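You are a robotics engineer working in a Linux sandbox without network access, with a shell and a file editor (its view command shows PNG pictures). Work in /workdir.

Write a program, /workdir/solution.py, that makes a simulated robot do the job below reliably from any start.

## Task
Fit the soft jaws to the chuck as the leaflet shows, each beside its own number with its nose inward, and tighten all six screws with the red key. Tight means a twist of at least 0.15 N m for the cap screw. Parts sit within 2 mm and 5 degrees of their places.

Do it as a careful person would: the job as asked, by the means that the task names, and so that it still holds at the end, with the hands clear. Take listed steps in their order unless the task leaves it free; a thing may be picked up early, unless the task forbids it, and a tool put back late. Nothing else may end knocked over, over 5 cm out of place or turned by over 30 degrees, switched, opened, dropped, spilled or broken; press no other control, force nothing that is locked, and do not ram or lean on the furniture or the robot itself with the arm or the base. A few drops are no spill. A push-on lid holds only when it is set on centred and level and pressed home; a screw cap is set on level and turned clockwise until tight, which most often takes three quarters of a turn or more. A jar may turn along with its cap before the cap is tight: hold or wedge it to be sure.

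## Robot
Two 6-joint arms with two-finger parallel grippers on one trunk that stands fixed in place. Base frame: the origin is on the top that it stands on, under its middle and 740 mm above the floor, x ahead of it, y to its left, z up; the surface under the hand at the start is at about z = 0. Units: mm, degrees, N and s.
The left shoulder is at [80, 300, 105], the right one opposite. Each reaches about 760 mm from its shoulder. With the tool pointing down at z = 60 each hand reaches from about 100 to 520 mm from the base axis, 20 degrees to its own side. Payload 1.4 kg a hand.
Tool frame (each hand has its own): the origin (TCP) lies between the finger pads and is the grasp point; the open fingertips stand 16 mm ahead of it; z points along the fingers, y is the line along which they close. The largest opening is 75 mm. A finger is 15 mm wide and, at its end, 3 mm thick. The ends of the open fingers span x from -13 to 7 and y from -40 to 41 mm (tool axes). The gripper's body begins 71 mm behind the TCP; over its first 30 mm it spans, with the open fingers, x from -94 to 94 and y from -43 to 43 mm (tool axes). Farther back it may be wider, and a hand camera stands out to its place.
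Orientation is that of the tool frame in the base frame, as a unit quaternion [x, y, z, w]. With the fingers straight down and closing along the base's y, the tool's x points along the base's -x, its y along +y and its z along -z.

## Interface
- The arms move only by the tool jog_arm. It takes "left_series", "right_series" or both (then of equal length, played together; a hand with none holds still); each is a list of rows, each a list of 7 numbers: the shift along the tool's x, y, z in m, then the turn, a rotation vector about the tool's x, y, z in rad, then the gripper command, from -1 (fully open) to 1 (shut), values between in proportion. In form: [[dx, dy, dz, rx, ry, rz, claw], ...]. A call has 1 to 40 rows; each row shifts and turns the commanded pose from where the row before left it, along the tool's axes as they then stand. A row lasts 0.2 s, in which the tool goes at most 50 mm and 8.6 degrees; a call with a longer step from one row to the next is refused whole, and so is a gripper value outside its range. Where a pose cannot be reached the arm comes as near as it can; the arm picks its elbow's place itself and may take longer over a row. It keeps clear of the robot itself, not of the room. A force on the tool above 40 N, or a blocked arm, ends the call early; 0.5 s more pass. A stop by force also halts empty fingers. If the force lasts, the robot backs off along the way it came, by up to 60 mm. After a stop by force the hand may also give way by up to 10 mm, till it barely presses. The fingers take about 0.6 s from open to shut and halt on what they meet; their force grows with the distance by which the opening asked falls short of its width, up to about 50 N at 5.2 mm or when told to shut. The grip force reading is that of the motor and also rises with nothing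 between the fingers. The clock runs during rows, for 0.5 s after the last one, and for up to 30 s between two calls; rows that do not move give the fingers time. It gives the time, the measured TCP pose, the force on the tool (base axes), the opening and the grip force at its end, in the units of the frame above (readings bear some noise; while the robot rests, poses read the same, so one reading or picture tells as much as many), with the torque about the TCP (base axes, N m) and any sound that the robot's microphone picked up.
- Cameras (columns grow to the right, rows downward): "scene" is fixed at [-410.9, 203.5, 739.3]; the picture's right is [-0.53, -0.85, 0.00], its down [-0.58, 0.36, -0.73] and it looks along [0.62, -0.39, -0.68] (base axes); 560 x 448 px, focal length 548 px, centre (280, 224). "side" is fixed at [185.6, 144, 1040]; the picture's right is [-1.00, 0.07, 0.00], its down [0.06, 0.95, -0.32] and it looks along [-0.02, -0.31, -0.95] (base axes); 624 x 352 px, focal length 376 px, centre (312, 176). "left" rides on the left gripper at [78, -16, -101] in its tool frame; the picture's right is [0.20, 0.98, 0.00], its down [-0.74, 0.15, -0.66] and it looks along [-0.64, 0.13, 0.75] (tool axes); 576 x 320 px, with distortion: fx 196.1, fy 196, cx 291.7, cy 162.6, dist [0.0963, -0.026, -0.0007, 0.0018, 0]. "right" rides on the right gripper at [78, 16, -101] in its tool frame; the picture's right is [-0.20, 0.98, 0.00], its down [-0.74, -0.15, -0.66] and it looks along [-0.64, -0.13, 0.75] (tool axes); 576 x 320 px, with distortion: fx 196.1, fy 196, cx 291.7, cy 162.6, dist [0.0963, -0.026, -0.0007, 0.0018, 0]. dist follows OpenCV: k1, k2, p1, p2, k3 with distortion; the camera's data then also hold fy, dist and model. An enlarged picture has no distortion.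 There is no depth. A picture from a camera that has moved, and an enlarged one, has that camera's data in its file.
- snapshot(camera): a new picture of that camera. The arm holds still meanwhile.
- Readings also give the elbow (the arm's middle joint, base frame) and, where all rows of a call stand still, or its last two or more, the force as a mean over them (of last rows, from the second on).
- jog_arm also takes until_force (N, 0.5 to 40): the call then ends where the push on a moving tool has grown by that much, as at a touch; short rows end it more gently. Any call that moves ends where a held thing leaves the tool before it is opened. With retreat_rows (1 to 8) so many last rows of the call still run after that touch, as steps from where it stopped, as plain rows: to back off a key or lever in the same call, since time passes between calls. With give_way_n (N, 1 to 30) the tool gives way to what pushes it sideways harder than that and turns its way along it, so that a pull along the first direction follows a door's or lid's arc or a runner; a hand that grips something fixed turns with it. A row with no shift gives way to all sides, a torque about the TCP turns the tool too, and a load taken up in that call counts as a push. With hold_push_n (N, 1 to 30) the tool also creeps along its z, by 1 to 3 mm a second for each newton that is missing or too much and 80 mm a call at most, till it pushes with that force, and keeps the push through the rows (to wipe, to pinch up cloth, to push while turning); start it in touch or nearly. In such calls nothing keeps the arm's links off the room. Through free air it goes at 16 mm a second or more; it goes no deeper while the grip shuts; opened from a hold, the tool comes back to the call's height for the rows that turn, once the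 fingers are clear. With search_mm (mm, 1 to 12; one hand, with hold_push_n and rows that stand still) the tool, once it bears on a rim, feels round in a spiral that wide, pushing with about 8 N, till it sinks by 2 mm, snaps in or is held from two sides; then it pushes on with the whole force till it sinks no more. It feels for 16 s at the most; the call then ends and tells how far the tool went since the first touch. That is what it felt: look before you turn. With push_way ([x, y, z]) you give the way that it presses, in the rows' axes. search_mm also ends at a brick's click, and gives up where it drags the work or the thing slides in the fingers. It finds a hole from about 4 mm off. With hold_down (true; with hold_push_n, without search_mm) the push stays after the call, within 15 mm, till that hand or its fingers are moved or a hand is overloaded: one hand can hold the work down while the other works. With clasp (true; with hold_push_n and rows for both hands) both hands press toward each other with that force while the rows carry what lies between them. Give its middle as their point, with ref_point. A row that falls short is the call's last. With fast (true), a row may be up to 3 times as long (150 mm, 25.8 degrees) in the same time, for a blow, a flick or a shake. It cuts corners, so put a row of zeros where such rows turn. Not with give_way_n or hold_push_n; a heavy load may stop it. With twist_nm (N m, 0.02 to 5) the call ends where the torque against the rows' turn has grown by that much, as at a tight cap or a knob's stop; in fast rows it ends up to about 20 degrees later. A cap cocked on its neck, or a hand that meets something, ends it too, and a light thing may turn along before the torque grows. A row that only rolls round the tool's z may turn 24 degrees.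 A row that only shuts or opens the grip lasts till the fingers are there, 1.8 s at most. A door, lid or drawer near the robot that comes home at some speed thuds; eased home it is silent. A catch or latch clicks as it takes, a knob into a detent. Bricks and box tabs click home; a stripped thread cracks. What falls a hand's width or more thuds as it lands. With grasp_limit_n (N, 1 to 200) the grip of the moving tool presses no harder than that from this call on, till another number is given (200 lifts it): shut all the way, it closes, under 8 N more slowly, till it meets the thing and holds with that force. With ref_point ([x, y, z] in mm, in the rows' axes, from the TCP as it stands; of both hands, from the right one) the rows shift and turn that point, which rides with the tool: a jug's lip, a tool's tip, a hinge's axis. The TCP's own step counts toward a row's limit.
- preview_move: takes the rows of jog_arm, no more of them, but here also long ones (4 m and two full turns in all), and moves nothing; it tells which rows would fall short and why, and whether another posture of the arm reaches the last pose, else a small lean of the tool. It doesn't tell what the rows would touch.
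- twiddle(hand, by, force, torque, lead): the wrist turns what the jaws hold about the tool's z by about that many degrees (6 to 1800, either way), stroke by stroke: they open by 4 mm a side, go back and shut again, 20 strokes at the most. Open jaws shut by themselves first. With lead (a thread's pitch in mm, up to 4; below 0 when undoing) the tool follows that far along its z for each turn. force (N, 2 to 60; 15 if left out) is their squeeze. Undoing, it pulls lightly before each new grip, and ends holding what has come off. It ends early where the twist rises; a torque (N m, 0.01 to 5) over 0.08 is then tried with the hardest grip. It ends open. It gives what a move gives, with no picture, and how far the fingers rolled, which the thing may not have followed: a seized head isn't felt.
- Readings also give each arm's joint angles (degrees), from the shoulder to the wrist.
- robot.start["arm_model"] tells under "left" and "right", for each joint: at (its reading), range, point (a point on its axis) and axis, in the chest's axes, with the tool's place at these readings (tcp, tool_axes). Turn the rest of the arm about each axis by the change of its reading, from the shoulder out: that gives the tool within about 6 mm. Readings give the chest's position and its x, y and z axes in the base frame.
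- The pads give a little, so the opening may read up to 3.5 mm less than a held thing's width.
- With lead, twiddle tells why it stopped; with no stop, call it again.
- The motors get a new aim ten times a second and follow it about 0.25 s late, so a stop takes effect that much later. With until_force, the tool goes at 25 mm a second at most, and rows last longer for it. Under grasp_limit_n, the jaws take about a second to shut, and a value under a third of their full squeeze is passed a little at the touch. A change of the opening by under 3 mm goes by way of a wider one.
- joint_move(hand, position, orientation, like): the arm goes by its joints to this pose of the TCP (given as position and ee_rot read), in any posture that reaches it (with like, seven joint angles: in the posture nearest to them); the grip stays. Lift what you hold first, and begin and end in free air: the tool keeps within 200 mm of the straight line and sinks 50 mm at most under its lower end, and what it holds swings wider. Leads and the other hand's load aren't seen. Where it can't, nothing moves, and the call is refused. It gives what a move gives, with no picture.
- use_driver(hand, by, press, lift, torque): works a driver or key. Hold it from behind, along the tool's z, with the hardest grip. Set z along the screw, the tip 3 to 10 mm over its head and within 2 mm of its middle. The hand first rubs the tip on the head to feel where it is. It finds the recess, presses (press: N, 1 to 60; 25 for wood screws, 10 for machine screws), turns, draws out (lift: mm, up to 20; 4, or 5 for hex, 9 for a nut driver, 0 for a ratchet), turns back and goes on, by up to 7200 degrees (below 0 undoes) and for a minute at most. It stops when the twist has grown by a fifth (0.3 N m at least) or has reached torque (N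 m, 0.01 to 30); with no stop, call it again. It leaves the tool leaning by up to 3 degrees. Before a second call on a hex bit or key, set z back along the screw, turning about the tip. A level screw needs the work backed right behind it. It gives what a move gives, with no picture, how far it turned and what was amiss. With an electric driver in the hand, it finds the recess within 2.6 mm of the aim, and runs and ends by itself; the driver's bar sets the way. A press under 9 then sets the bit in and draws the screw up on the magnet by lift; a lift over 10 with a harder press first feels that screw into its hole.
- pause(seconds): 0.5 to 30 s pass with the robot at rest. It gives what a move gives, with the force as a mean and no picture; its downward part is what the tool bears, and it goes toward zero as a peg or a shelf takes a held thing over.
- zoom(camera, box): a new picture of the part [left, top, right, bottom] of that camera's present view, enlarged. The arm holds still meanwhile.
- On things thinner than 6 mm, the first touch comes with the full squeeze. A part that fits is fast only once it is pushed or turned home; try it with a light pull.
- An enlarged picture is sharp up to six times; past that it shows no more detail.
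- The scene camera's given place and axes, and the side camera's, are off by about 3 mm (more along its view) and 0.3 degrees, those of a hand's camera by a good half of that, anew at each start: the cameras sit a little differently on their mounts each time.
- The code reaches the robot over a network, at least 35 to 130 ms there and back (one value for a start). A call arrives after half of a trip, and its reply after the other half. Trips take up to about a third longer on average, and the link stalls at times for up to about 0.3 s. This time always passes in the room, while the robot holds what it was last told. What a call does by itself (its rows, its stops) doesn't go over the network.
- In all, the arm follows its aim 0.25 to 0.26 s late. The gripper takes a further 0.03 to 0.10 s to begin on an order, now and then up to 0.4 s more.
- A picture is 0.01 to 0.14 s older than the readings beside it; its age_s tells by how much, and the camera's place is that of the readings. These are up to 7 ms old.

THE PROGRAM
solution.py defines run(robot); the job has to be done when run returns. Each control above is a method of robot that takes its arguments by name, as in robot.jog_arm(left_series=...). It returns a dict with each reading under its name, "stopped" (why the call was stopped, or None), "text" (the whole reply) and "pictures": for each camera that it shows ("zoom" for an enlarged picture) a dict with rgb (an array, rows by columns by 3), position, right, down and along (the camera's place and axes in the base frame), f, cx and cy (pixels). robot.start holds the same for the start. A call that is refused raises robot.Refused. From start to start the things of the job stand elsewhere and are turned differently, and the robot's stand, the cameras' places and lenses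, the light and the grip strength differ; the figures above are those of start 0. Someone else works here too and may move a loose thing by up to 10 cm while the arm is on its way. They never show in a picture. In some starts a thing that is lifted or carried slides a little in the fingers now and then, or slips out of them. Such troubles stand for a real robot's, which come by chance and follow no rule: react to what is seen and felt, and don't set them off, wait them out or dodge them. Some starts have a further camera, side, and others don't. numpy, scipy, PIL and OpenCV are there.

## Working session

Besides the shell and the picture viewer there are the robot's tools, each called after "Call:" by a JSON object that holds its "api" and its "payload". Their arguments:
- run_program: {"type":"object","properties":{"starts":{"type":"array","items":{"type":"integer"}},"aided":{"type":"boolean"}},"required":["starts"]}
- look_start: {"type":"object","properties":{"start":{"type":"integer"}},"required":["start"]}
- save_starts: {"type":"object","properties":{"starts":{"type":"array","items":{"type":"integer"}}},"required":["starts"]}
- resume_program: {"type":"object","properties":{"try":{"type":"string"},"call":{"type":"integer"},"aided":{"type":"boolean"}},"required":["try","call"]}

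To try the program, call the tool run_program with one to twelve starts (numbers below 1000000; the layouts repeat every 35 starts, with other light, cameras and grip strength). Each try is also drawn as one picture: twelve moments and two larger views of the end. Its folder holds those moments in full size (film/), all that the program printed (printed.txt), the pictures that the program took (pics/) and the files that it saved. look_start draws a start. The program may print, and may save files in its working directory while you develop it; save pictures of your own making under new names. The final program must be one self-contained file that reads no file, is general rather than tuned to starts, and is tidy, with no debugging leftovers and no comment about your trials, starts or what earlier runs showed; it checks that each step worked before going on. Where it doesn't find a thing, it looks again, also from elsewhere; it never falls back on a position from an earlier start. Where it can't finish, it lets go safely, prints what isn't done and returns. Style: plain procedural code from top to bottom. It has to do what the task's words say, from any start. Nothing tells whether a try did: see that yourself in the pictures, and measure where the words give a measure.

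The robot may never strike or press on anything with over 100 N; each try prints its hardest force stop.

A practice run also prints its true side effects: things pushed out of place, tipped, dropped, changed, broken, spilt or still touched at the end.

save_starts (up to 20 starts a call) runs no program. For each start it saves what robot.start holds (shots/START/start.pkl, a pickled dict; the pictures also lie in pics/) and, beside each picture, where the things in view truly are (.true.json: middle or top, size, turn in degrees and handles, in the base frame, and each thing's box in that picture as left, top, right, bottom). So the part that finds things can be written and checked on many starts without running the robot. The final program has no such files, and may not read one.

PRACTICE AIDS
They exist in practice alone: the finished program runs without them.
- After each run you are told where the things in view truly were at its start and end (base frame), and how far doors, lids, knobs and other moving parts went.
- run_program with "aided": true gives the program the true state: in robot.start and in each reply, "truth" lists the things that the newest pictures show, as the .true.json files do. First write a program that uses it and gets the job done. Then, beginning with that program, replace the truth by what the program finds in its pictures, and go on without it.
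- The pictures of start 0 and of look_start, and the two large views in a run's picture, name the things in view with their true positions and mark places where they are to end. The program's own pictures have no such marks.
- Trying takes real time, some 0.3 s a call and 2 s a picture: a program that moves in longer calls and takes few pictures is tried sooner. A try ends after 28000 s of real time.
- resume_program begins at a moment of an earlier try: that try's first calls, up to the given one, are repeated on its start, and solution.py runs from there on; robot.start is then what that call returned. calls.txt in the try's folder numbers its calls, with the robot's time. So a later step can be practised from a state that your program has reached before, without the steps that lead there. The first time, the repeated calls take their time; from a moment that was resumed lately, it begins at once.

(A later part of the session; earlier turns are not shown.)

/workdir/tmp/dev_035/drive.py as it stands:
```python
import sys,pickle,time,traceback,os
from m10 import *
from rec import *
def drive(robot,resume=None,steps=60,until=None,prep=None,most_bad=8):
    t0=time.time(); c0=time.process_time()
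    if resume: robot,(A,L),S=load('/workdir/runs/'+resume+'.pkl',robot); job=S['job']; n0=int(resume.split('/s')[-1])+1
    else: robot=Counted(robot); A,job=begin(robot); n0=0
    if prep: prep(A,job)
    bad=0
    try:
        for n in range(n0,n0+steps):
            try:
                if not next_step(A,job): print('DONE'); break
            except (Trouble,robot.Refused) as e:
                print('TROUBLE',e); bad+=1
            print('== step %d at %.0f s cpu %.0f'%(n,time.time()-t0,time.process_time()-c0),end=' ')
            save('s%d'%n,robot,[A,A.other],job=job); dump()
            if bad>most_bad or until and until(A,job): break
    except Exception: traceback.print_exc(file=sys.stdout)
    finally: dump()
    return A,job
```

```bash
cd /workdir; cat dev/m6.py dev/m7.py
```

```text
from m5 import *

# ---------------------------------------------------------------- holding things


def rate_stack(arm, poses, heights, gap, skip, floor=0.):
    """The least joint room and clearance over these heights above the poses."""
    ratings = np.array([rate(arm, shifted(poses, h * UP), gap, skip, False, floor) for h in heights])
    return ratings[:, 0].min(0), ratings[:, 1].min(0)


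def merit(spare, free, enough=(12, 10)):
    return np.where((spare > 1.5) & (free > 1), np.minimum(spare / enough[0], 1) + np.minimum(free / enough[1], 1), -9)


def held_pose(arm):
    return true_pose(arm) @ arm.grip


def check_grip(arm, reach, spread, vague=np.zeros(6)):
    """Measure how the thing lies in the hand. Changes within vague (mm, degrees) are left out, and kept as its doubt."""
    thing = arm.held
    thing.pose = held_pose(arm) @ nudge(arm.skew)
    picture = prepare(look(arm, corners(thing), 8), None if thing.kind == "key" else arm.mount)
    found = locate(picture, thing, [thing.pose], reach, spread, False)
    dbg("in hand", round(found.share, 2), found.count, between(thing.pose, found.pose) / D6, "gap", arm.gap)
    if found.share > .55:
        change, vague = between(thing.pose, found.pose), np.array(vague) * [1, 1, 1, DEG, DEG, DEG]
        thing.doubt = np.clip(change, -vague, vague)
        arm.grip = arm.grip @ nudge(change - thing.doubt)
    return found.share > .55


def close_on(arm, thing, pose, widths):
    """Shut the fingers on a thing that stands at this pose; their opening tells whether they have it."""
    before = arm.gap
    set_gap(arm, 0)
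    dbg("grasp", thing.kind, arm.gap, arm.reading[arm.hand + "_grip_force"])
    if not widths[0] < arm.gap < widths[1]:
        set_gap(arm, before)
        glide(arm, shifted(aimed_pose(arm) @ frame((0, 0, -30)), 15 * UP))
        lose(arm, thing, "wasn't caught")
    arm.held, arm.grip, arm.skew, thing.width = thing, inverse(true_pose(arm)) @ pose, np.zeros(6), min(arm.gap, widths[0] + 3)


def let_go(arm, gap):
    arm.held.pose = held_pose(arm)
    arm.held = None
    set_gap(arm, gap)


def tip_of(arm):
    return held_pose(arm)[:3, 3]


def held_yaw(arm, near):
    return near + wrap(yaw_of(held_pose(arm)) - near)


def station(place, yaw, push=0., lean=(0, 0, 0)):
    """A pose for the held thing, with the millimetres by which to push on it there. lean: where its top leans to, in degrees."""
    return frame(place, turn(np.cross(UP, lean) * DEG) @ spin(2, yaw * DEG)), push


def steer(arm, stations, **options):
    """Bring the held thing through these stations; where the wrist can't bend far enough, it leans a little."""
    poses, pushes = (np.array(a) for a in zip(*stations))
    for _ in range(4):
        path = joints_for(arm, poses @ inverse(arm.grip))
        excess = np.clip(path[:, 3] - HIGH[3] + .1 * DEG * pushes, 0, 3 * DEG)
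        poses[:, :3, :3] = spin(2, path[:, 0]) @ spin(1, -.8 * excess) @ spin(2, -path[:, 0]) @ poses[:, :3, :3]
    if room(path).min() < -2.5:
        raise Trouble("the " + arm.held.kind + " can't be brought there")
    return follow(arm, [q + push * pressing(arm, q, arm.grip[:3, 3]) if push else q for q, push in zip(path, pushes)], **options)


def swing(place, start, end, pace, push=0.):
    return [station(place, yaw, push) for yaw in np.linspace(start, end, int(np.ceil(abs(end - start) / pace + .01)) + 1)[1:]]


def straight(arm, level, yaw, step=4.):
    """Stations straight up or down from where the tip is."""
    tip = tip_of(arm)
    return [station([*tip[:2], z], yaw) for z in np.linspace(tip[2], level, int(abs(level - tip[2]) / step) + 2)[1:]]


def goes_on_down(arm, level, yaw):
    """Whether a tip that is pushed on a hole's mouth at this level has found the way in."""
    tip = tip_of(arm)
    if tip[2] < level - 2.8:
        steer(arm, [station([*tip[:2], level - z], yaw, 6) for z in (2, 4, 6, 7)])
        dbg("   deeper", tip_of(arm)[2] - level)
    return tip_of(arm)[2] < level - 8
from m6 import *

# ---------------------------------------------------------------- the key

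SOCKET, PROUD, PITCH = 4.3, 6.5, 1.25


def mouth_of(hole):
    return apply(hole.jaw.pose, (hole.x, 0, 30))


def check_key(arm, vague=(0, 0, 0, 0, 2.5, 1.5)):
    return check_grip(arm, 4, (5, 5, 5, 3, 3, 1), vague) or check_grip(arm, 24, (15, 5, 15, 3, 15, 1), vague)


def take_key(arm, key):
    """Hold the key deep between the fingers, along its handle, and draw it out."""
    yaw, tilt = grid((0, -8, 8, -16, 16), (50, 55, 60, 65, 70))
    R = facing(0 * tilt, tilt)
    holds, turns = frame([-12, 0, 99] - R @ [0, 0, -6], R), frame(R=spin(2, yaw * DEG))
    merits = merit(*rate_stack(arm, key.pose @ turns @ holds, (0, 25, 55), 44, [key]), (8, 10)) - np.abs(tilt - 55) / 60 - np.abs(yaw) / 40
    best = np.argmax(merits)
    if merits[best] < -5:
        raise Trouble("the key is out of reach")
    set_gap(arm, 44)
    travel(arm, shifted(key.pose @ turns[best] @ holds[best] @ frame((0, 0, -50)), 25 * UP))
    picture, found = sight(arm, key, 16)
    dbg("key hover", yaw[best], tilt[best], found.share, found.count, between(key.pose, found.pose) / D6, found.doubt)
    if found.share < .55:
        lose(arm, key, "isn't where it was seen")
    key.pose = flat(*apply(found.pose, (0, 0, 90)) - 90 * UP, yaw_of(found.pose))
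    home = key.pose @ turns[best]
    T = home @ holds[best]
    glide(arm, shifted(T, 8 * UP) @ frame((0, 0, -30)))
    heed(arm, .6)
    glide(arm, T, 5)
    close_on(arm, key, home, (14, 21))
    grasp, key.home, key.fresh_grip, key.outline = true_pose(arm), home, arm.grip, make_key(home).outline
    glide(arm, shifted(T, 55 * UP), 5)
    if check_key(arm, (3, 0, 0, 0, 3, 1)):
        arm.skew = key.doubt
        if not has_crept(arm, 5):
            key.home, key.fresh_grip = flat(*(grasp @ arm.grip)[:3, 3], yaw_of(home)), arm.grip


def feel_in(arm, mouth, yaw):
    """Set the tip down here and there about the mouth of a hole, till it goes in."""
    for k in range(24):
        spot = mouth + spin(2, yaw * DEG) @ (polar(np.sqrt(k), 137.5 * k) * [1.6, 1.1, 0])
        steer(arm, straight(arm, mouth[2] + 5, yaw) + [station(spot + z * UP, yaw, push) for z, push in ((5, 0), (5, 0), (3, 0), (1, 1), (0, 4), (-1, 8), (-2, 8), (-2, 8))])
        dbg("   feel", k, spin(2, -yaw * DEG) @ (tip_of(arm) - mouth))
        if goes_on_down(arm, mouth[2], yaw):
            return True
    return False


def put_key(arm):
    key, home = arm.held, arm.held.home
    yaw, foot = yaw_of(home), home[:3, 3]
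    travel(arm, shifted(home, 55 * UP) @ inverse(arm.grip))
    check_key(arm)
    settle(arm, shifted(home, 46 * UP) @ inverse(arm.grip), arm.grip[:3, 3])
    if not feel_in(arm, foot + 40 * UP, yaw):
        steer(arm, straight(arm, foot[2] + 55, yaw))
        raise Trouble("the key doesn't find its holder")
    steer(arm, straight(arm, foot[2] + .5, yaw))
    dbg("key down", tip_of(arm) - foot)
    if tip_of(arm)[2] > foot[2] + 12:
        steer(arm, straight(arm, foot[2] + 55, yaw))
        raise Trouble("the key sticks in its holder")
    key.outline = make_key(home, 36).outline
    let_go(arm, 44)
    glide(arm, shifted(aimed_pose(arm) @ frame((0, 0, -50)), 25 * UP))
    found = sight(arm, key, 12)[1]
    dbg("key home", found.share, found.count)
    if found.share < .55:
        lose(arm, key, "doesn't stand in its holder")


def plan_strokes(arm, head):
    """The yaws between which the arm can turn the key on this screw; at the end it may lean a little."""
    yaws = bearing_of(arm, head) + np.arange(-80, 81)
    poses = frame(head, spin(2, yaws * DEG)) @ inverse(arm.grip)
    spare = room(joints_for(arm, poses))
    free = clearance(arm, joints_for(arm, shifted(poses, -8 * UP)), None, of_kind(arm, "jaw", "screw"), False)
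    for n in (120, 70):
        merits = [min(spare[i] + .5, spare[i - n:i].min() + 2.5, free[i - n:i + 1].min() - 3) for i in range(n, len(yaws))]
        dbg("plan strokes", n, max(merits))
        if max(merits) > 0:
            start = yaws[n + np.argmax(np.minimum(merits, 9) - np.abs(np.arange(len(merits)) - len(merits) / 2) / 100)]
            return start, start - n
    raise Trouble("there is no room to turn the key")


def twist_on(arm):
    """The torque that the key's tip meets."""
    force, moment = (np.array(arm.reading[arm.hand + name], float) for name in ("_ft_force", "_moment"))
    return (moment + np.cross((true_pose(arm)[:3, 3] - tip_of(arm)) / 1000, force))[2]


def rock(place, yaw):
    return [station(place + polar(r, 90 * i), yaw + a, 12) for i, (a, r) in enumerate(zip((4, 4, -5, -5, 0), (1, 1, 1, 1, 0)))]


def is_caught(arm, yaw):
    """A tip that sits in the socket can't be swept to either side."""
    tip, ends = tip_of(arm), []
    for side in (90, -90):
        steer(arm, [station(tip + polar(4.5, yaw + side), yaw)] * 2)
        ends.append(tip_of(arm))
    dbg("      hold", (ends[0] - ends[1]).round(1), np.linalg.norm(ends[0] - ends[1]).round(1))
    return np.linalg.norm(ends[0] - ends[1]) < 4.3


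def drag_in(arm, head, yaw, turns):
    """Drag the leaning tip over the head till its edge catches, then rock it upright and round till it drops."""
    way = polar(1, yaw)
    steer(arm, straight(arm, head[2] + 5, held_yaw(arm, yaw)) + swing(head + 5 * UP, held_yaw(arm, yaw), yaw, 8)
          + [station(head - 2 * way + z * UP, yaw, 0, lean * way) for z, lean in ((5, 4), (4, 8), (3, 8))])
    heed(arm, .5)
    cone = [station(head + polar(2, yaw + a), yaw, 9, polar(lean, yaw + a)) for a, lean in zip(range(0, 480, 60), np.linspace(7, 0, 8))]
    steer(arm, [station(head + x * way, yaw, push, 8 * way) for x, push in ((-2, 3), (-2, 9), (0, 9), (2, 9), (4, 9), (4, 9))] + cone + rock(head, yaw))
    for turned in turns:
        if tip_of(arm)[2] > head[2] - 2.7:
            if not steer(arm, [station(head + polar(1, 90 * i), yaw - turned - 5.5 * i, 12) for i in range(7)], twist_nm=.25):
                steer(arm, rock(head, yaw - turned - 33))


def find_socket(arm, head, yaw, start, known):
    """Set the key into the screw whose head is about there; known tells that the key has just been in it at this yaw."""
    spots = [(0, 0)] * (1 + known) + [(0, 2.2), (0, -2.2), (-3, 0), (3, 0)] + [(-3, 3.5), (3, -3.5), (3, 3.5), (-3, -3.5)] * (not known)
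    caught = None
    for k in range(len(spots) + 1):
        yaw, turns = (yaw, ()) if known and k == 0 else (start, (0, 33))
        if caught is None and not spots:
            break
        drag_in(arm, head + (spin(2, yaw * DEG) @ [*spots.pop(0), 0] if caught is None else caught), yaw, turns)
        miss = tip_of(arm) - head
        off, deep = np.hypot(*miss[:2]), abs(miss[2] + SOCKET) < (1.8 if known else 2.2)
        dbg("   entry", k, caught is not None, spin(2, -yaw * DEG) @ miss, round(held_yaw(arm, yaw) - yaw))
        if deep and (known and off < 3 or off < (5 if known else 8) and is_caught(arm, held_yaw(arm, yaw))):
            return
        caught = miss * [1, 1, 0] if caught is None and turns and -3 < miss[2] < -.3 else None
        steer(arm, straight(arm, head[2] + 6, held_yaw(arm, yaw)))
        check_key(arm)
    steer(arm, straight(arm, head[2] + 15, held_yaw(arm, yaw)))
    raise Trouble("the key doesn't find a screw's socket")


def has_crept(arm, limit):
    """Whether the key has worked its way that far out of its place between the fingers."""
    handle = np.array([0, 0, KEY - 10])
    crept = apply(inverse(arm.held.fresh_grip) @ arm.grip, handle) - handle
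    dbg("      crept", crept)
    return np.linalg.norm(crept * [.5, 1, 1]) > limit


def grip_anew(arm, yaw):
    """While the key stands in a socket, open the fingers and shut them at the right place again."""
    key, skew = arm.held, arm.skew
    steer(arm, [station(tip_of(arm), yaw)] * 2)
    pose = flat(*tip_of(arm), yaw)
    let_go(arm, 28)
    goal = joints_for(arm, pose @ inverse(key.fresh_grip))
    follow(arm, [np.clip(goal, LOW, HIGH)] * 2)
    follow(arm, [np.clip(2 * goal - arm.q, LOW, HIGH)] * 2)
    close_on(arm, key, pose, (14, 21))
    arm.skew = skew
    check_key(arm)


def wring(arm, yaw, end):
    """Turn on by a little at a time, till the twist is well past what is asked."""
    tip = tip_of(arm)
    for more in (3, 6, 9, 12):
        if yaw - more > end - 4:
            steer(arm, [station(tip, yaw - more, 8)] * 2)
            dbg("   wring", more, round(twist_on(arm), 2))
            if more > 3 and twist_on(arm) > .34:
                steer(arm, [station(tip, held_yaw(arm, yaw) + 4)] * 2)
                return True
    return False


def touch_jaw(arm, hole, yaw):
    """Touch the jaw's nose with the key and go on over the hole. Returns the hole's mouth at the height that was felt."""
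    nose, place = apply(hole.jaw.pose, (27, 0, 30)) + arm.key_miss, mouth_of(hole) + arm.key_miss
    yaw += min(bearing_of(arm, nose) - bearing_of(arm, place), 0) - 4
    travel(arm, flat(*nose + 22 * UP, yaw - 5) @ inverse(arm.grip))
    check_key(arm)
    steer(arm, [station(nose + z * UP, yaw, push) for z, push in ((18, 0), (14, 0), (10, 0), (6, 0), (3, 1), (1, 4), (0, 9), (0, 9))])
    level = tip_of(arm)[2]
    dbg("touch", spin(2, -yaw * DEG) @ (tip_of(arm) - nose), arm.key_miss)
    steer(arm, straight(arm, level + 14, yaw) + [station([*(nose + (place - nose) * s)[:2], level + 14], yaw) for s in (.25, .5, .75, 1)])
    if abs(level - nose[2]) > 8:
        raise Trouble("the key doesn't meet the jaw")
    return np.r_[place[:2], level]


def tighten(arm, hole):
    """Turn one screw down in strokes till it is tight."""
    start, end = plan_strokes(arm, mouth_of(hole) + PROUD * UP)
    place, yaw = touch_jaw(arm, hole, start), start
    head = place + (PROUD - min(hole.turned * PITCH / 360, 5)) * UP
    for stroke in range(40):
        find_socket(arm, head, yaw, start, stroke > 0)
        first, before = held_yaw(arm, yaw), tip_of(arm)
        head += (before + SOCKET * UP - head) * (.4 if stroke else [1, 1, .7])
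        if stroke == 2:
            arm.key_miss = arm.key_miss + .7 * (head - place) * [1, 1, 0]
        stop = first - end > 10 and steer(arm, swing(before, first, end, 7.5, 12), twist_nm=.25)
        last = held_yaw(arm, yaw)
        hole.turned += first - last
        head[2] -= (first - last) * PITCH / 360
        dbg("   stroke", round(hole.turned), tip_of(arm) - before, round(head[2] - place[2], 1), round(last - end), round(twist_on(arm), 2), bool(stop))
        hole.tight = bool(stop) and wring(arm, last, end)
        check_key(arm)
        if has_crept(arm, 2.5) and abs(tip_of(arm)[2] + SOCKET - head[2]) < 1.8 and is_caught(arm, held_yaw(arm, yaw)):
            grip_anew(arm, held_yaw(arm, yaw))
        if hole.tight or hole.turned > 2600:
            break
        yaw = last + 60 * ((start - last + 3) // 60)
    steer(arm, straight(arm, place[2] + 20, held_yaw(arm, yaw)))
    if not hole.tight:
        raise Trouble("a screw doesn't get tight")
```

```bash
cd /workdir; cat dev/m8.py dev/m9.py
```

```text
from m7 import *

# ---------------------------------------------------------------- the jaws


def jaw_grips():
    """Poses of a jaw in the tool's frame: held by its sides, nose out or in, the hand tilted or not."""
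    yaw, tilt = grid((0, 180), (0, 8, -8, 16, -16, 24, 32, 40))
    return inverse(frame((4, 0, 24), facing(yaw, tilt))), np.abs(tilt) / 100


def rate_jaw_grips(arm, jaw, poses, grips):
    """The merit of each grip at each of these poses of the jaw."""
    tools = (poses[:, None] @ inverse(grips)).reshape(-1, 4, 4)
    return merit(*rate_stack(arm, tools, (0, 45), 46, [jaw])).reshape(len(poses), -1)


def find_jaws(right, chuck):
    """Look for the missing jaws where one was last seen, then round the chuck, with either hand."""
    if len(of_kind(right, "jaw")) == 3 or "jaw" in right.hints and survey(right, right.hints.pop("jaw"), 200, spot_jaws, 3):
        return
    if not survey(right, chuck.pose[:3, 3], 480, spot_jaws, 9):
        park(right)
        try:
            survey(right.other, np.r_[right.other.base, 0] / 3 + [50, 0, 0], 330, spot_jaws, 7)
        finally:
            park(right.other)


def take_jaw(arm, jaw, grip):
    travel(arm, shifted(jaw.pose @ inverse(grip), 50 * UP))
    set_gap(arm, 46)
    picture = view(arm, box_about(middle_of(jaw), 50, -15, 15), 4)
    found = locate(picture, jaw, [jaw.pose @ flat(0, 0, 0, yaw) for yaw in (-10, 0, 10)], 25, (20, 20, 8, 3, 3, 8))
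    dbg("jaw hover", round(found.share, 2), found.count, between(jaw.pose, found.pose) / D6)
    if found.share < .62 or found.count < 45:
        lose(arm, jaw, "isn't where it was seen")
    jaw.pose = flat(*apply(found.pose, 24 * UP) - 24 * UP, yaw_of(found.pose))
    T = jaw.pose @ inverse(grip)
    if merit(*rate_stack(arm, T[None], (0, 20), 40, [jaw]))[0] < 0:
        raise Trouble("the jaw can't be gripped that way")
    glide(arm, shifted(T, 28 * UP))
    heed(arm, .6)
    glide(arm, shifted(T, 8 * UP), 6)
    glide(arm, T, 3)
    close_on(arm, jaw, jaw.pose, (22, 29))
    jaw.stood = flat(*tip_of(arm), yaw_of(jaw.pose))
    glide(arm, shifted(T, 45 * UP))
    check_jaw(arm)
    slid = between(inverse(grip), inverse(arm.grip))
    if np.linalg.norm(slid[:3]) > 9 or np.linalg.norm(slid[3:]) > 12 * DEG:
        set_down(arm, jaw.stood)
        raise Trouble("a jaw slid in the fingers")


def check_jaw(arm):
    return check_grip(arm, 5, (3, 3, 3, 3, 5, 3)) or check_grip(arm, 22, (10, 3, 10, 3, 20, 3))


def set_down(arm, pose):
    """Stand the held jaw on the table."""
    jaw, foot, yaw = arm.held, pose[:3, 3], yaw_of(pose)
    travel(arm, shifted(pose, 35 * UP) @ inverse(arm.grip))
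    check_jaw(arm)
    steer(arm, [station(foot + z * UP, yaw, push) for z, push in ((30, 0), (24, 0), (18, 0), (13, 0), (9, 0), (6, 0), (3, 0), (1, 1), (0, 3), (-1, 5), (-2, 6))])
    dbg("set down", tip_of(arm) - foot)
    steer(arm, [station(tip_of(arm), yaw)])
    let_go(arm, 46)
    glide(arm, shifted(aimed_pose(arm), 45 * UP))


def shift_jaw(arm, right, jaw, seat):
    """Move a jaw to a place from which the right hand can take it to its seat, or at least take it."""
    grips, awkward = jaw_grips()
    here, there = rate_jaw_grips(arm, jaw, jaw.pose[None], grips)[0] - awkward, rate_jaw_grips(right, jaw, seat[None], grips)[0]
    if here.max() < 0:
        raise Trouble("a jaw is out of reach")
    x, y = grid(range(120, 341, 44), range(-160, 161, 40))
    spots, others = np.c_[x, y, 0 * x], [t for t in arm.things if t is not jaw]
    spots = spots[distance(spots + 15 * UP, others) > 62]
    best = (0., None, None)
    for spot in spots[np.argsort(np.linalg.norm(spots - (jaw.pose[:3, 3] + (200, -20, 0)) / 2, axis=1))][:14]:
        poses = frame(spot, spin(2, np.arange(0, 360, 20) * DEG))
        put = np.minimum(rate_jaw_grips(arm, jaw, poses, grips[here > 0]), here[here > 0])
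        again = rate_jaw_grips(right, jaw, poses, grips)
        merits = np.minimum(put.max(1), again.max(1)) + np.maximum(np.minimum(again, there).max(1), 0)
        k = np.argmax(merits)
        if merits[k] > best[0]:
            best = merits[k], poses[k], grips[here > 0][np.argmax(put[k])]
        if best[0] > 3:
            break
    dbg("shift", arm.hand, best[0], None if best[1] is None else (best[1][:3, 3], yaw_of(best[1])))
    if best[1] is None:
        raise Trouble("there is no place to turn a jaw round")
    take_jaw(arm, jaw, best[2])
    set_down(arm, best[1])


def seat_jaw(arm, chuck):
    """Lower the held jaw on to its tongue, and see that it sits."""
    jaw = arm.held
    travel(arm, shifted(seat_of(chuck, jaw.number), 25 * UP) @ inverse(arm.grip))
    check_jaw(arm)
    jaw.pose = held_pose(arm)
    picture, found = sight(arm, chuck, 5, of_kind(arm, "jaw"))
    dbg("chuck", round(found.share, 2), found.count, between(chuck.pose, found.pose) / D6)
    seat = seat_of(found if found.share > .6 and found.count > 50 else chuck, jaw.number)
    place, yaw = seat[:3, 3], yaw_of(seat)
    steer(arm, [station(place + z * UP, yaw) for z in (20, 14, 9)])
    settle(arm, flat(*place + 8 * UP, yaw) @ inverse(arm.grip), arm.grip[:3, 3])
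    steer(arm, [station(place + z * UP, yaw, push) for z, push in ((6, 0), (4, 0), (2, 0), (0, 1), (0, 4), (0, 7), (0, 7))])
    dbg("   down", between(seat, held_pose(arm)) / D6)
    for k in range(4):
        phase = 30 * np.arange(12 * k + 1, 12 * k + 13)
        steer(arm, [station(place + polar((1.5 + k) * np.sin(a * DEG), yaw + a / 2.6), yaw + (1 + k) * np.sin(1.5 * a * DEG), 8) for a in phase])
        dbg("   rubbed", between(seat, held_pose(arm)) / D6)
        if tip_of(arm)[2] < place[2] + 1.2:
            break
    steer(arm, [station(tip_of(arm), yaw, 1)])
    let_go(arm, 42)
    glide(arm, shifted(aimed_pose(arm), 35 * UP))
    on_jaw, on_chuck = sight(arm, jaw, 5)[1], sight(arm, chuck, 5, of_kind(arm, "jaw"))[1]
    miss = between(seat_of(on_chuck, jaw.number), on_jaw.pose) / [1, 1, 1, DEG, DEG, DEG]
    dbg("seated", round(on_jaw.share, 2), round(on_chuck.share, 2), miss)
    if on_jaw.share < .55:
        lose(arm, jaw, "isn't seen on its seat")
    if (np.abs(miss) > (2, 1.5, 2, 3, 3, 3)).any():
        jaw.pose = on_jaw.pose
        raise Trouble("a jaw doesn't sit")
    jaw.pose, jaw.placed = seat_of(chuck, jaw.number), True


def fit_a_jaw(right, chuck):
    """Bring one jaw a step nearer to its seat."""
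    if not right.held:
        find_jaws(right, chuck)
        grips, awkward = jaw_grips()
        loose = [jaw for jaw in of_kind(right, "jaw") if not jaw.placed]
        if not loose:
            raise Trouble("a jaw isn't found")
        merits = np.array([rate_jaw_grips(right, jaw, np.array([jaw.pose, seat_of(chuck, jaw.number)]), grips) - awkward for jaw in loose])
        both, pick = merits.min(1), merits[:, 0].max(1)
        dbg("jaw merits", [j.number for j in loose], both.max(1), pick)
        jaw = loose[np.argmax(np.maximum(both.max(1), pick - 5))]
        if pick.max() < 0:
            return fetch_jaw(right.other, jaw, seat_of(chuck, jaw.number))
        if both.max() < 0:
            return shift_jaw(right, right, jaw, seat_of(chuck, jaw.number))
        take_jaw(right, jaw, grips[np.argmax(both[np.argmax(both.max(1))])])
    seat_jaw(right, chuck)


def fetch_jaw(left, jaw, seat):
    """The left hand brings over a jaw that the right one can't take."""
    park(left.other)
    if len(left.samples) < 3:
        survey(left, jaw.pose[:3, 3], 90, lambda *_: True, 1)
        picture, found = sight(left, jaw, 45)
        dbg("left sight", found.share, found.count, between(jaw.pose, found.pose) / D6)
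        if found.share > .55:
            note_sighting(left, picture, found)
            calibrate(left, jaw, 0)
        calibrate_on(left, jaw, 0, (20, 0, 95), 6)
    try:
        shift_jaw(left, left.other, jaw, seat)
    finally:
        if left.held:
            set_down(left, jaw.stood)
        park(left)
from m8 import *

# ---------------------------------------------------------------- the screws

COUNTERBORE = 6.8


def head_hold(angle, askew=0):
    """The tool's pose in a screw's frame when the fingertips hold its head, at this angle to its axis."""
    R = facing(0, angle) @ spin(2, askew * DEG)
    return frame([0, 0, 31.5] - R @ [0, 0, 11], R)


def plan_put(arm, hole, hold):
    """The best yaw at which to bring a screw so held into this hole: (merit, yaw)."""
    turns = np.arange(-150, 151, 10)
    yaws = bearing_of(arm, mouth_of(hole)) + turns
    poses = frame(mouth_of(hole), spin(2, yaws * DEG)) @ hold
    across = np.abs(np.sin((yaws - yaw_of(hole.jaw.pose)) * DEG))
    merits = merit(*rate_stack(arm, poses, (18, -20), 20, [hole.jaw]), (12, 8)) - np.abs(turns) / 600 - across / 5
    return merits.max(), yaws[np.argmax(merits)]


def plan_pick(arm, screw, hole):
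    """The best way to take this screw, for that hole if one is given: (merit, its pose turned to the hand, hold, opening)."""
    poses, best = screw.pose @ frame(R=spin(2, np.arange(0, 360, 7.5) * DEG)), (-5., None, None, None)
    for_hole = grid((10, 20, 0, 30, 40, 50, 60, 70, -15, -30, -40, -50, -60), (0,))
    anyhow = grid((90, 100, 75, 115, 60, 45, 130, 25, 5, -90, -105, -75, -120, -55, -30), (0, 20, -20, 38, -38))
    for angle, askew in zip(*(for_hole if hole else anyhow)):
        hold, awkward = head_hold(angle, askew), abs(angle - 10) / 100 if hole else abs(askew) / 70
        put = -9 if 2 - awkward < best[0] else plan_put(arm, hole, hold)[0] if hole else 2
        for gap in (30, 22) if put - awkward > best[0] else ():
            tools = poses @ hold
            aside = np.abs(joints_for(arm, tools)[:, 5]) / DEG / 500 + 2 * np.abs(tools[:, 2, 1]) + (30 - gap) / 60
            merits = np.minimum(merit(*rate_stack(arm, tools, (0, 40), gap, [screw], -8), (10, 8)) - aside, put) - awkward
            if merits.max() > best[0]:
                best = merits.max(), poses[np.argmax(merits)], hold, gap
    return best


def inspect_screw(arm, screw, hover):
    """Look at a screw from aside and from the hover pose, and make out anew how it rests."""
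    point, pictures = middle_of(screw), []
    sides = frame(point, spin(2, np.array([50, -50, 35, -35, 20, -20]) * DEG)) @ frame(15 * UP - point) @ hover
    spare, free = rate(arm, sides)
    for T in list(sides[(spare > 1) & (free > 10)][:1]) + [hover]:
        travel(arm, T)
        pictures.append(screw_view(arm, point, 30))
    seen = make_out_screw(arm, pictures, point, 16) or make_out_screw(arm, pictures[:1], point, 16)
    if not seen or distance(middle_of(seen), [s for s in of_kind(arm, "screw") if s is not screw]) < 2:
        lose(arm, screw, "isn't where it was seen")
    vars(screw).update(vars(seen))


def take_screw(arm, screw, hole):
    for _ in range(3):
        merit_of_it, pose, hold, gap = plan_pick(arm, screw, hole)
        if pose is None:
            raise Trouble("a screw is out of reach")
        dbg("pick", round(merit_of_it, 2), pose[:3, 3], joints_for(arm, pose @ hold) / DEG, "angle", round(np.arcsin(hold[0, 2]) / DEG), gap)
        set_gap(arm, 44)
        inspect_screw(arm, screw, shifted(pose @ hold, 45 * UP))
        bend = np.cross(pose[:3, 2], screw.pose[:3, 2])
        if np.linalg.norm(bend) < 14 * DEG and pose[:3, 2] @ screw.pose[:3, 2] > 0:
            pose = frame(screw.pose[:3, 3], turn(bend) @ pose[:3, :3])
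            if merit(*rate_stack(arm, (pose @ hold)[None], (0, 20), gap - 4, [screw], -10))[0] > 0:
                break
    else:
        raise Trouble("a screw can't be gripped")
    T = pose @ hold
    set_gap(arm, gap)
    glide(arm, shifted(T, 16 * UP))
    settle(arm, shifted(T, 16 * UP), (0, 0, 11), 1.)
    glide(arm, T, 3)
    dbg("at grasp", between(T, true_pose(arm)) / D6)
    close_on(arm, screw, pose, (9.3, 14.5 if hole else 16.5))
    arm.grip = inverse(frame(hold[:3, 3] + (inverse(pose) @ true_pose(arm) - hold)[:3, 3] * [1, 0, 1], hold[:3, :3]))
    glide(arm, shifted(T, 45 * UP))
    vars(screw).update(vars(make_screw(pose)))
    check_screw(arm)


def check_screw(arm):
    return check_grip(arm, 4, (.7, .5, .7, 1, 1.5, 1)) or check_grip(arm, 10, (4, .5, 4, 1, 15, 1))


def peck_in(arm, floor, yaw):
    """Set the tip on the floor of the counterbore, each time where the hole is likeliest to be, till it goes in."""
    ray = unit(tip_of(arm) - (true_pose(arm) @ arm.mount)[:3, 3])
    errors = arm.dice.normal(0, .7, (1500, 3)) + arm.dice.normal(0, 1.3, (1500, 1)) * ray
    near = np.linalg.norm(errors[:300, None, :2] - errors[:, :2], axis=2) < 1
    belief, drift = np.ones(len(errors)), np.zeros(3)
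    for k in range(9):
        guess = floor - np.r_[errors[np.argmax(near @ belief), :2], belief @ errors[:, 2] / belief.sum()]
        spot = guess - drift
        steer(arm, straight(arm, spot[2] + 3.5, yaw))
        settle(arm, flat(*spot + 3.5 * UP, yaw) @ inverse(arm.grip), arm.grip[:3, 3], .6, 2)
        above = tip_of(arm)  # DBG
        steer(arm, [station(spot + z * UP, yaw, push) for z, push in ((2, 0), (.5, 1), (0, 4), (0, 7), (0, 7))])
        tip = tip_of(arm)
        dbg("   peck", k, *[spin(2, -yaw * DEG) @ (p - floor) for p in (guess, above, tip)])
        if goes_on_down(arm, spot[2], yaw):
            return True
        miss = tip + errors - floor
        belief *= (np.exp(-(miss[:, 2] / 1.2) ** 2 / (k + 1)) + .02) * np.where(np.hypot(miss[:, 0], miss[:, 1]) < 1, .2, 1)
        drift += .4 * np.clip(tip - guess, -1, 1) * [1, 1, 0]
    return False


def hole_is_empty(arm, hole):
    """Whether a picture from here shows the hole without a screw's head; None if it doesn't tell."""
    picture, on_jaw = sight(arm, hole.jaw, 7, of_kind(arm, "screw"))
    head = make_screw(on_jaw.pose @ frame((hole.x, 0, 31.3 + PROUD - SCREW)), SCREW - PROUD)
    found = locate(prepare(picture, arm.mount), head, [head.pose], 1, (.5, .5, 2, 1, 1, 1), False)
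    dbg("   in hole", round(on_jaw.share, 2), on_jaw.count, between(hole.jaw.pose, on_jaw.pose) / D6, round(found.share, 2), found.count, (inverse(on_jaw.pose) @ found.pose)[:3, 3], darkness(picture, head))
    if on_jaw.share > .7 and on_jaw.count > 35:
        return bool(found.share < .5 or darkness(picture, head) > .55)


def check_hole(arm, hole):
    """See that the screw is in its hole; where that is in doubt, look from elsewhere."""
    verdicts = [hole_is_empty(arm, hole)]
    if verdicts[0] is not False:
        poses, q = viewpoints(arm, mouth_of(hole), (25, 0, 55), range(-90, 91, 15), (0, 10, 20, 30, 40), (-12, 0, 12), 10)
        for T in spread_out(arm, poses, q, 3) if len(q) else ():
            if False not in verdicts:
                travel(arm, T)
                verdicts.append(hole_is_empty(arm, hole))
    if False not in verdicts and True in verdicts:
        screw, hole.screw = hole.screw, None
        lose(arm, screw, "isn't in its hole")


def put_screw(arm, hole):
    """Feel the held screw into its hole, let it drop home and see that it is there."""
    screw, jaw = arm.held, hole.jaw
    worth, yaw = plan_put(arm, hole, inverse(arm.grip))
    travel(arm, flat(*mouth_of(hole) + 18 * UP, yaw) @ inverse(arm.grip))
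    check_screw(arm)
    screw.pose = held_pose(arm)
    found = sight(arm, jaw, 6, of_kind(arm, "screw"))[1]
    dbg("jaw", round(worth, 2), round(found.share, 2), found.count, between(jaw.pose, found.pose) / D6, "yaw", round(wrap(yaw - yaw_of(jaw.pose))))
    mouth = apply(found.pose, (hole.x, 0, 30)) if found.share > .6 and found.count > 40 else mouth_of(hole)
    steer(arm, [station(mouth + z * UP, yaw) for z in (13, 8, 4)])
    settle(arm, flat(*mouth + 4 * UP, yaw) @ inverse(arm.grip), arm.grip[:3, 3])
    if not peck_in(arm, mouth - COUNTERBORE * UP, yaw):
        steer(arm, straight(arm, mouth[2] + 18, yaw))
        raise Trouble("a screw doesn't find its hole")
    steer(arm, straight(arm, mouth[2] - 19, yaw))
    dbg("   release", spin(2, -yaw * DEG) @ (tip_of(arm) - mouth))
    let_go(arm, 21)
    vars(screw).update(vars(make_screw(frame(mouth_of(hole) + (PROUD - SCREW) * UP), SCREW - PROUD)))
    screw.placed, hole.screw = True, screw
    glide(arm, shifted(aimed_pose(arm), 20 * UP))
    set_gap(arm, 44)
    check_hole(arm, hole)


def lay_screw(arm):
    """Put the held screw down in the open: standing if it is held from above, else lying with its head toward the robot."""
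    spots = np.r_[arm.base, 0] + polar(*grid(range(260, 441, 45), range(-25, 46, 7)))
    spots = spots[np.argsort(np.linalg.norm(spots - tip_of(arm), axis=1) / 12 - distance(spots, [t for t in arm.things if t is not arm.held]))][:10]
    way = inverse(arm.grip)[:3, 2]
    turned, lying = spin(2, -np.arctan2(way[1], way[0])), way[2] > -.6
    rest = frame(6 * UP, spin(1, 86 * DEG) @ turned) @ frame(-17.5 * UP) if lying else frame(R=turned)
    k, yaw = grid(range(len(spots)), range(-180, 180, 15))
    tools = frame(spots[k.astype(int)], spin(2, (bearing_of(arm, spots.T)[k.astype(int)] + yaw) * DEG)) @ rest @ inverse(arm.grip)
    merits = merit(*rate_stack(arm, tools, (0, 40), 24, [], -8)) + lying * np.minimum(np.abs(yaw), 165) / 50 - k / 12
    dbg("lay screw", merits.max(), yaw[np.argmax(merits)], tools[np.argmax(merits)][:3, 3])
    if merits.max() < -4:
        raise Trouble("there is no place to put a screw down")
    T = tools[np.argmax(merits)]
    travel(arm, shifted(T, 40 * UP))
    glide(arm, shifted(T, 10 * UP))
    glide(arm, T, 2.5)
    let_go(arm, 24)
    glide(arm, shifted(T, 40 * UP))


def find_screws(arm, chuck):
    """Look for the missing screws where one was last seen, then all about."""
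    if "screw" not in arm.hints or not survey(arm, arm.hints.pop("screw"), 200, spot_screws, 4):
        survey(arm, np.mean([t.pose[:3, 3] for t in of_kind(arm, "chuck", "block")], 0), 430, spot_screws, 12)


def set_a_screw(arm, chuck, hole):
    """Bring one screw a step nearer to this hole."""
    if not arm.held:
        if len(of_kind(arm, "screw")) < 6:
            find_screws(arm, chuck)
        loose = [screw for screw in of_kind(arm, "screw") if not screw.placed]
        if not loose:
            raise Trouble("a screw isn't found")
        for purpose in (hole, None):
            merits = [plan_pick(arm, screw, purpose)[0] + arm.dice.uniform(0, .2) for screw in loose]
            if max(merits) > -4:
                break
        take_screw(arm, loose[np.argmax(merits)], purpose)
        if not purpose:
            return lay_screw(arm)
    arm.held.tries += 1
    if arm.held.tries > 3 or plan_put(arm, hole, inverse(arm.grip))[0] < -5:
        return lay_screw(arm)
    put_screw(arm, hole)
```

```bash
cd /workdir; cat dev/m10.py dev/drive.py dev/rec.py tmp/ed.py tmp/ck.py tmp/lg.py; ls runs
```

```text
from m9 import *

# ---------------------------------------------------------------- the job


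def tighten_a_screw(arm, job, hole):
    """If this screw has given trouble twice, see first that it is there."""
    hole.tries += 1
    if arm.held and (hole.tries % 3 == 0 or has_crept(arm, 7)):
        put_key(arm)
    if hole.tries % 3 == 0:
        check_hole(arm, hole)
    if not arm.held:
        if not of_kind(arm, "key") and not survey(arm, arm.hints.get("key", job.chuck.pose[:3, 3]), 450, spot_key, 10):
            raise Trouble("the key isn't found")
        take_key(arm, of_kind(arm, "key")[0])
    tighten(arm, hole)


def look_round(arm, job):
    job.chuck = find_chuck(arm)
    park(arm.other)
    survey(arm, job.chuck.pose[:3, 3], 520, spot_tools, 12)
    find_screws(arm, job.chuck)
    find_jaws(arm, job.chuck)
    arm.floor = arm.other.floor = 60.


def next_step(arm, job):
    """Do what is due next. Returns False when nothing is left."""
    seated = [jaw for jaw in of_kind(arm, "jaw") if jaw.placed]
    if len(seated) == 3 and not job.holes:
        job.holes = [Bag(jaw=jaw, x=x, screw=None, turned=0., tight=False, tries=0) for jaw in seated for x in (HOLE, -HOLE)]
    empty, slack = [h for h in job.holes if not h.screw], [h for h in job.holes if not h.tight]
    if not job.chuck:
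        look_round(arm, job)
    elif len(seated) < 3:
        fit_a_jaw(arm, job.chuck)
    elif empty:
        set_a_screw(arm, job.chuck, empty[job.failures // 4 % len(empty)])
    elif slack:
        tighten_a_screw(arm, job, min(slack, key=lambda hole: hole.tries))
    elif arm.held:
        put_key(arm)
    else:
        return False
    return True


def attempt(arm, job):
    """Take the next step; after a mishap, bring the hand up. Returns False when there is no going on."""
    try:
        going, job.failures = next_step(arm, job), 0
    except (Trouble, arm.robot.Refused) as trouble:
        print("Trying again:", trouble)
        dbg("TROUBLE", trouble)
        job.failures += 1
        going = job.failures < 12
        if not arm.held:
            withdraw(arm)
    return going


def begin(robot):
    right, left = make_arm(robot, "right"), make_arm(robot, "left")
    right.other, left.other = left, right
    right.things = left.things = [make_mast()]
    right.hints = left.hints = {}
    right.key_miss = np.zeros(3)
    return right, Bag(chuck=None, holes=[], failures=0)


def finish(arm, job):
    """Put down what the hand still holds, and take the arm away."""
    for _ in range(3):
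        try:
            if arm.held:
                {"key": put_key, "screw": lay_screw, "jaw": lambda _: set_down(arm, arm.held.stood)}[arm.held.kind](arm)
            return park(arm) if job.chuck else None
        except (Trouble, arm.robot.Refused) as trouble:
            print("Trying again:", trouble)


def report(arm, job):
    jaws = sum(jaw.placed for jaw in of_kind(arm, "jaw"))
    screws, tight = sum(bool(hole.screw) for hole in job.holes), sum(hole.tight for hole in job.holes)
    if tight == 6 and of_kind(arm, "key") and not arm.held:
        print("Done: three jaws are fitted, six screws are tight and the key is back in its holder.")
    elif tight == 6:
        print("Not done: the key isn't back in its holder.")
    else:
        print("Not done: %d jaws aren't fitted, %d screws aren't in and %d aren't tight." % (3 - jaws, 6 - screws, 6 - tight))


def run(robot):
    arm, job = begin(robot)
    for _ in range(90):
        if not attempt(arm, job):
            break
    finish(arm, job)
    report(arm, job)
import sys,pickle,time,traceback,os
from m10 import *
from rec import *
def drive(robot,resume=None,steps=90,until=None,prep=None,most_bad=99):
    t0=time.time(); c0=time.process_time()
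    if resume: robot,(A,L),S=load('/workdir/runs/'+resume+'.pkl',robot); job=S['job']; n0=int(resume.split('/s')[-1])+1
    else: robot=Counted(robot); A,job=begin(robot); n0=0
    if prep: prep(A,job)
    bad=0
    try:
        for n in range(n0,n0+steps):
            going=attempt(A,job); bad+=job.failures>0
            save('s%d'%n,robot,[A,A.other],job=job); dump()
            dbg('== step %d call %d at %.0f s cpu %.0f sim %.0f'%(n,robot.n,time.time()-t0,time.process_time()-c0,A.reading['time']))
            if not going: finish(A,job); break
            if bad>most_bad or until and until(A,job): break
        report(A,job)
    except Exception: traceback.print_exc(file=sys.stdout)
    finally: dump()
    return A,job
"""Development helpers: call counting, checkpoints."""
import pickle, numpy as np, time, cv2
np.set_printoptions(precision=2,suppress=True,linewidth=200)
class Counted:
    def __init__(s,robot,n=0): s.r=robot; s.n=n; s.start=robot.start; s.Refused=robot.Refused
    def __getattr__(s,name):
        f=getattr(s.r,name)
        def g(**k):
            out=f(**k); s.n+=1; s.last=out; NOW[0]=s.n
            open('trace.txt','a').write('#%d %s %s\n%s\n'%(s.n,name,{a:(len(v) if a.endswith('series') else v) for a,v in k.items()},out['text'] if name!='zoom' else ''))
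            if out.get('sound') or 'sound' in out['text'] or 'heard' in out['text']: m1.dbg('  [call %d] SOUND'%s.n,[l for l in out['text'].split('\n') if 'sound' in l or 'heard' in l])
            return out
        return g
NOW=[0]
def save(name,robot,arms,**state):
    for a in arms: a.robot=None; a.reading={k:v for k,v in a.reading.items() if k!='pictures'}
    pickle.dump((robot.n,arms,state),open(name+'.pkl','wb'))
    for a in arms: a.robot=robot
def load(path,robot):
    n,arms,state=pickle.load(open(path,'rb')); r=Counted(robot,n)
    for a in arms: a.robot=r
    return r,arms,state
import m1,m3,m5,copy
LOG=[]
def pack(pic):
    p=copy.copy(pic); p.blurs={}; p.rgb=cv2.imencode(".jpg",(pic.rgb if pic.rgb.dtype=="u1" else np.clip(np.exp(pic.rgb/40)-24.5,0,255).astype("u1"))[...,::-1],[1,96,cv2.IMWRITE_JPEG_SAMPLING_FACTOR,cv2.IMWRITE_JPEG_SAMPLING_FACTOR_444])[1]; p.hidden=cv2.imencode('.png',pic.hidden)[1]; return p
def record(tag,pic,thing,pose,**more): LOG.append(dict(tag=tag,pic=pack(pic),outline=thing.outline if thing else None,pose=pose,call=NOW[0],**more))
def dump():
    with open('log.pkl','ab') as f:
        for e in LOG: pickle.dump(e,f)
    LOG.clear()
_locate=m5.locate; _wide=m5.wide_view
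def locate(picture,thing,poses,*a,**k):
    f=_locate(picture,thing,poses,*a,**k); record(thing.kind,picture,thing,f.pose.copy(),prior=poses[0].copy(),share=f.share); return f
def wide_view(arm):
    p=_wide(arm); record('wide',p,None,None); return p
import sys
for n,m in list(sys.modules.items()):
    if n[0]=='m' and n[1:].isdigit() and hasattr(m,'locate'): m.locate=locate; m.wide_view=wide_view
import re
def sub(f,a,b,n=1):
    f='/workdir/dev/'+f+'.py'; s=open(f).read(); assert a in s,(f,a); open(f,'w').write(s.replace(a,b) if n==0 else s.replace(a,b,n))
def swap(f,name,new):
    f='/workdir/dev/'+f+'.py'; s=open(f).read(); m=re.search(r'^def %s\(.*?(?=^def |^# ---|\Z)'%name,s,re.S|re.M); assert m,name
    open(f,'w').write((s[:m.start()]+(new.strip('\n')+'\n\n\n' if new else '')+s[m.end():]).rstrip('\n')+'\n')
from lg import *
from m10 import *
def ck(name):
    n,arms_,st=pickle.load(open('/workdir/runs/%s.pkl'%name,'rb')); return arms_[0],st['job']
def who(A,q,gap=46,skip=()):
    out={}; all_=list(A.things)
    for t in all_:
        if any(t is s for s in skip): continue
        out[t.kind+str(len(out))]=round(float(min(distance(apply(true_pose(A,q),hand_beads(A,gap)[:,:3]),[t])-hand_beads(A,gap)[:,3]).min() if 0 else (distance(apply(true_pose(A,q),hand_beads(A,gap)[:,:3]),[t])-hand_beads(A,gap)[:,3]).min()))
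    o=arm_as_thing(A.other)
    for k,s in enumerate(o.solids): out['other%d'%k]=round(float((distance(apply(true_pose(A,q),hand_beads(A,gap)[:,:3]),[Bag(pose=o.pose,solids=[s])])-hand_beads(A,gap)[:,3]).min()))
    return {k:v for k,v in out.items() if v<60}
from fake import *
import sys
def logs(run):
    out=[]
    with open('/workdir/runs/'+run+'/log.pkl','rb') as f:
        while True:
            try: out.append(pickle.load(f))
            except EOFError: return out
def unpack(e):
    p=Bag(**vars(e['pic'])); p.rgb=np.ascontiguousarray(cv2.imdecode(p.rgb,1)[...,::-1]); p.hidden=cv2.imdecode(p.hidden,0); p.blurs={}; return p
def show(sel,cols=3):
    mont([draw(unpack(e),[(e['pose'],e['outline'])] if e['outline'] is not None else [],text='%d %s %.2f'%(e['call'],e['tag'],e.get('share',0)),gamma=.75) for e in sel],'/workdir/tmp/a.jpg',cols,min(576,1750//cols))
if __name__=='__main__':
    # usage: lg.py RUN "cond on c (call), t (tag), s (share)" cols
    sel=[e for e in logs(sys.argv[1]) if eval(sys.argv[2],dict(c=e['call'],t=e['tag'],s=e.get('share',0)))]
    print(len(sel)); show(sel[:20],int(sys.argv[3]) if len(sys.argv)>3 else 3)
002_start1
004_start3
005_start3
006_start5
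007_start5
008_start5
009_start5
010_start2
011_start0
011_start11
011_start19
011_start21
011_start22
011_start25
011_start27
011_start8
012_start22
012_start25
012_start5
013_start5
014_start5
015_start5
016_start5
017_start5
018_start5
019_start5
020_start5
021_start5
022_start5
023_start5
024_start5
025_start5
026_start5
027_start5
028_start5
029_start36
029_start46
030_start35
030_start36
030_start46
030_start62
031_start35
032_start35
033_start35
034_start35
035_start35
035_start36
035_start46
035_start62
036_start46
037_start46
038_start46
039_start46
040_start46
041_start43
041_start56
041_start71
041_start97
```

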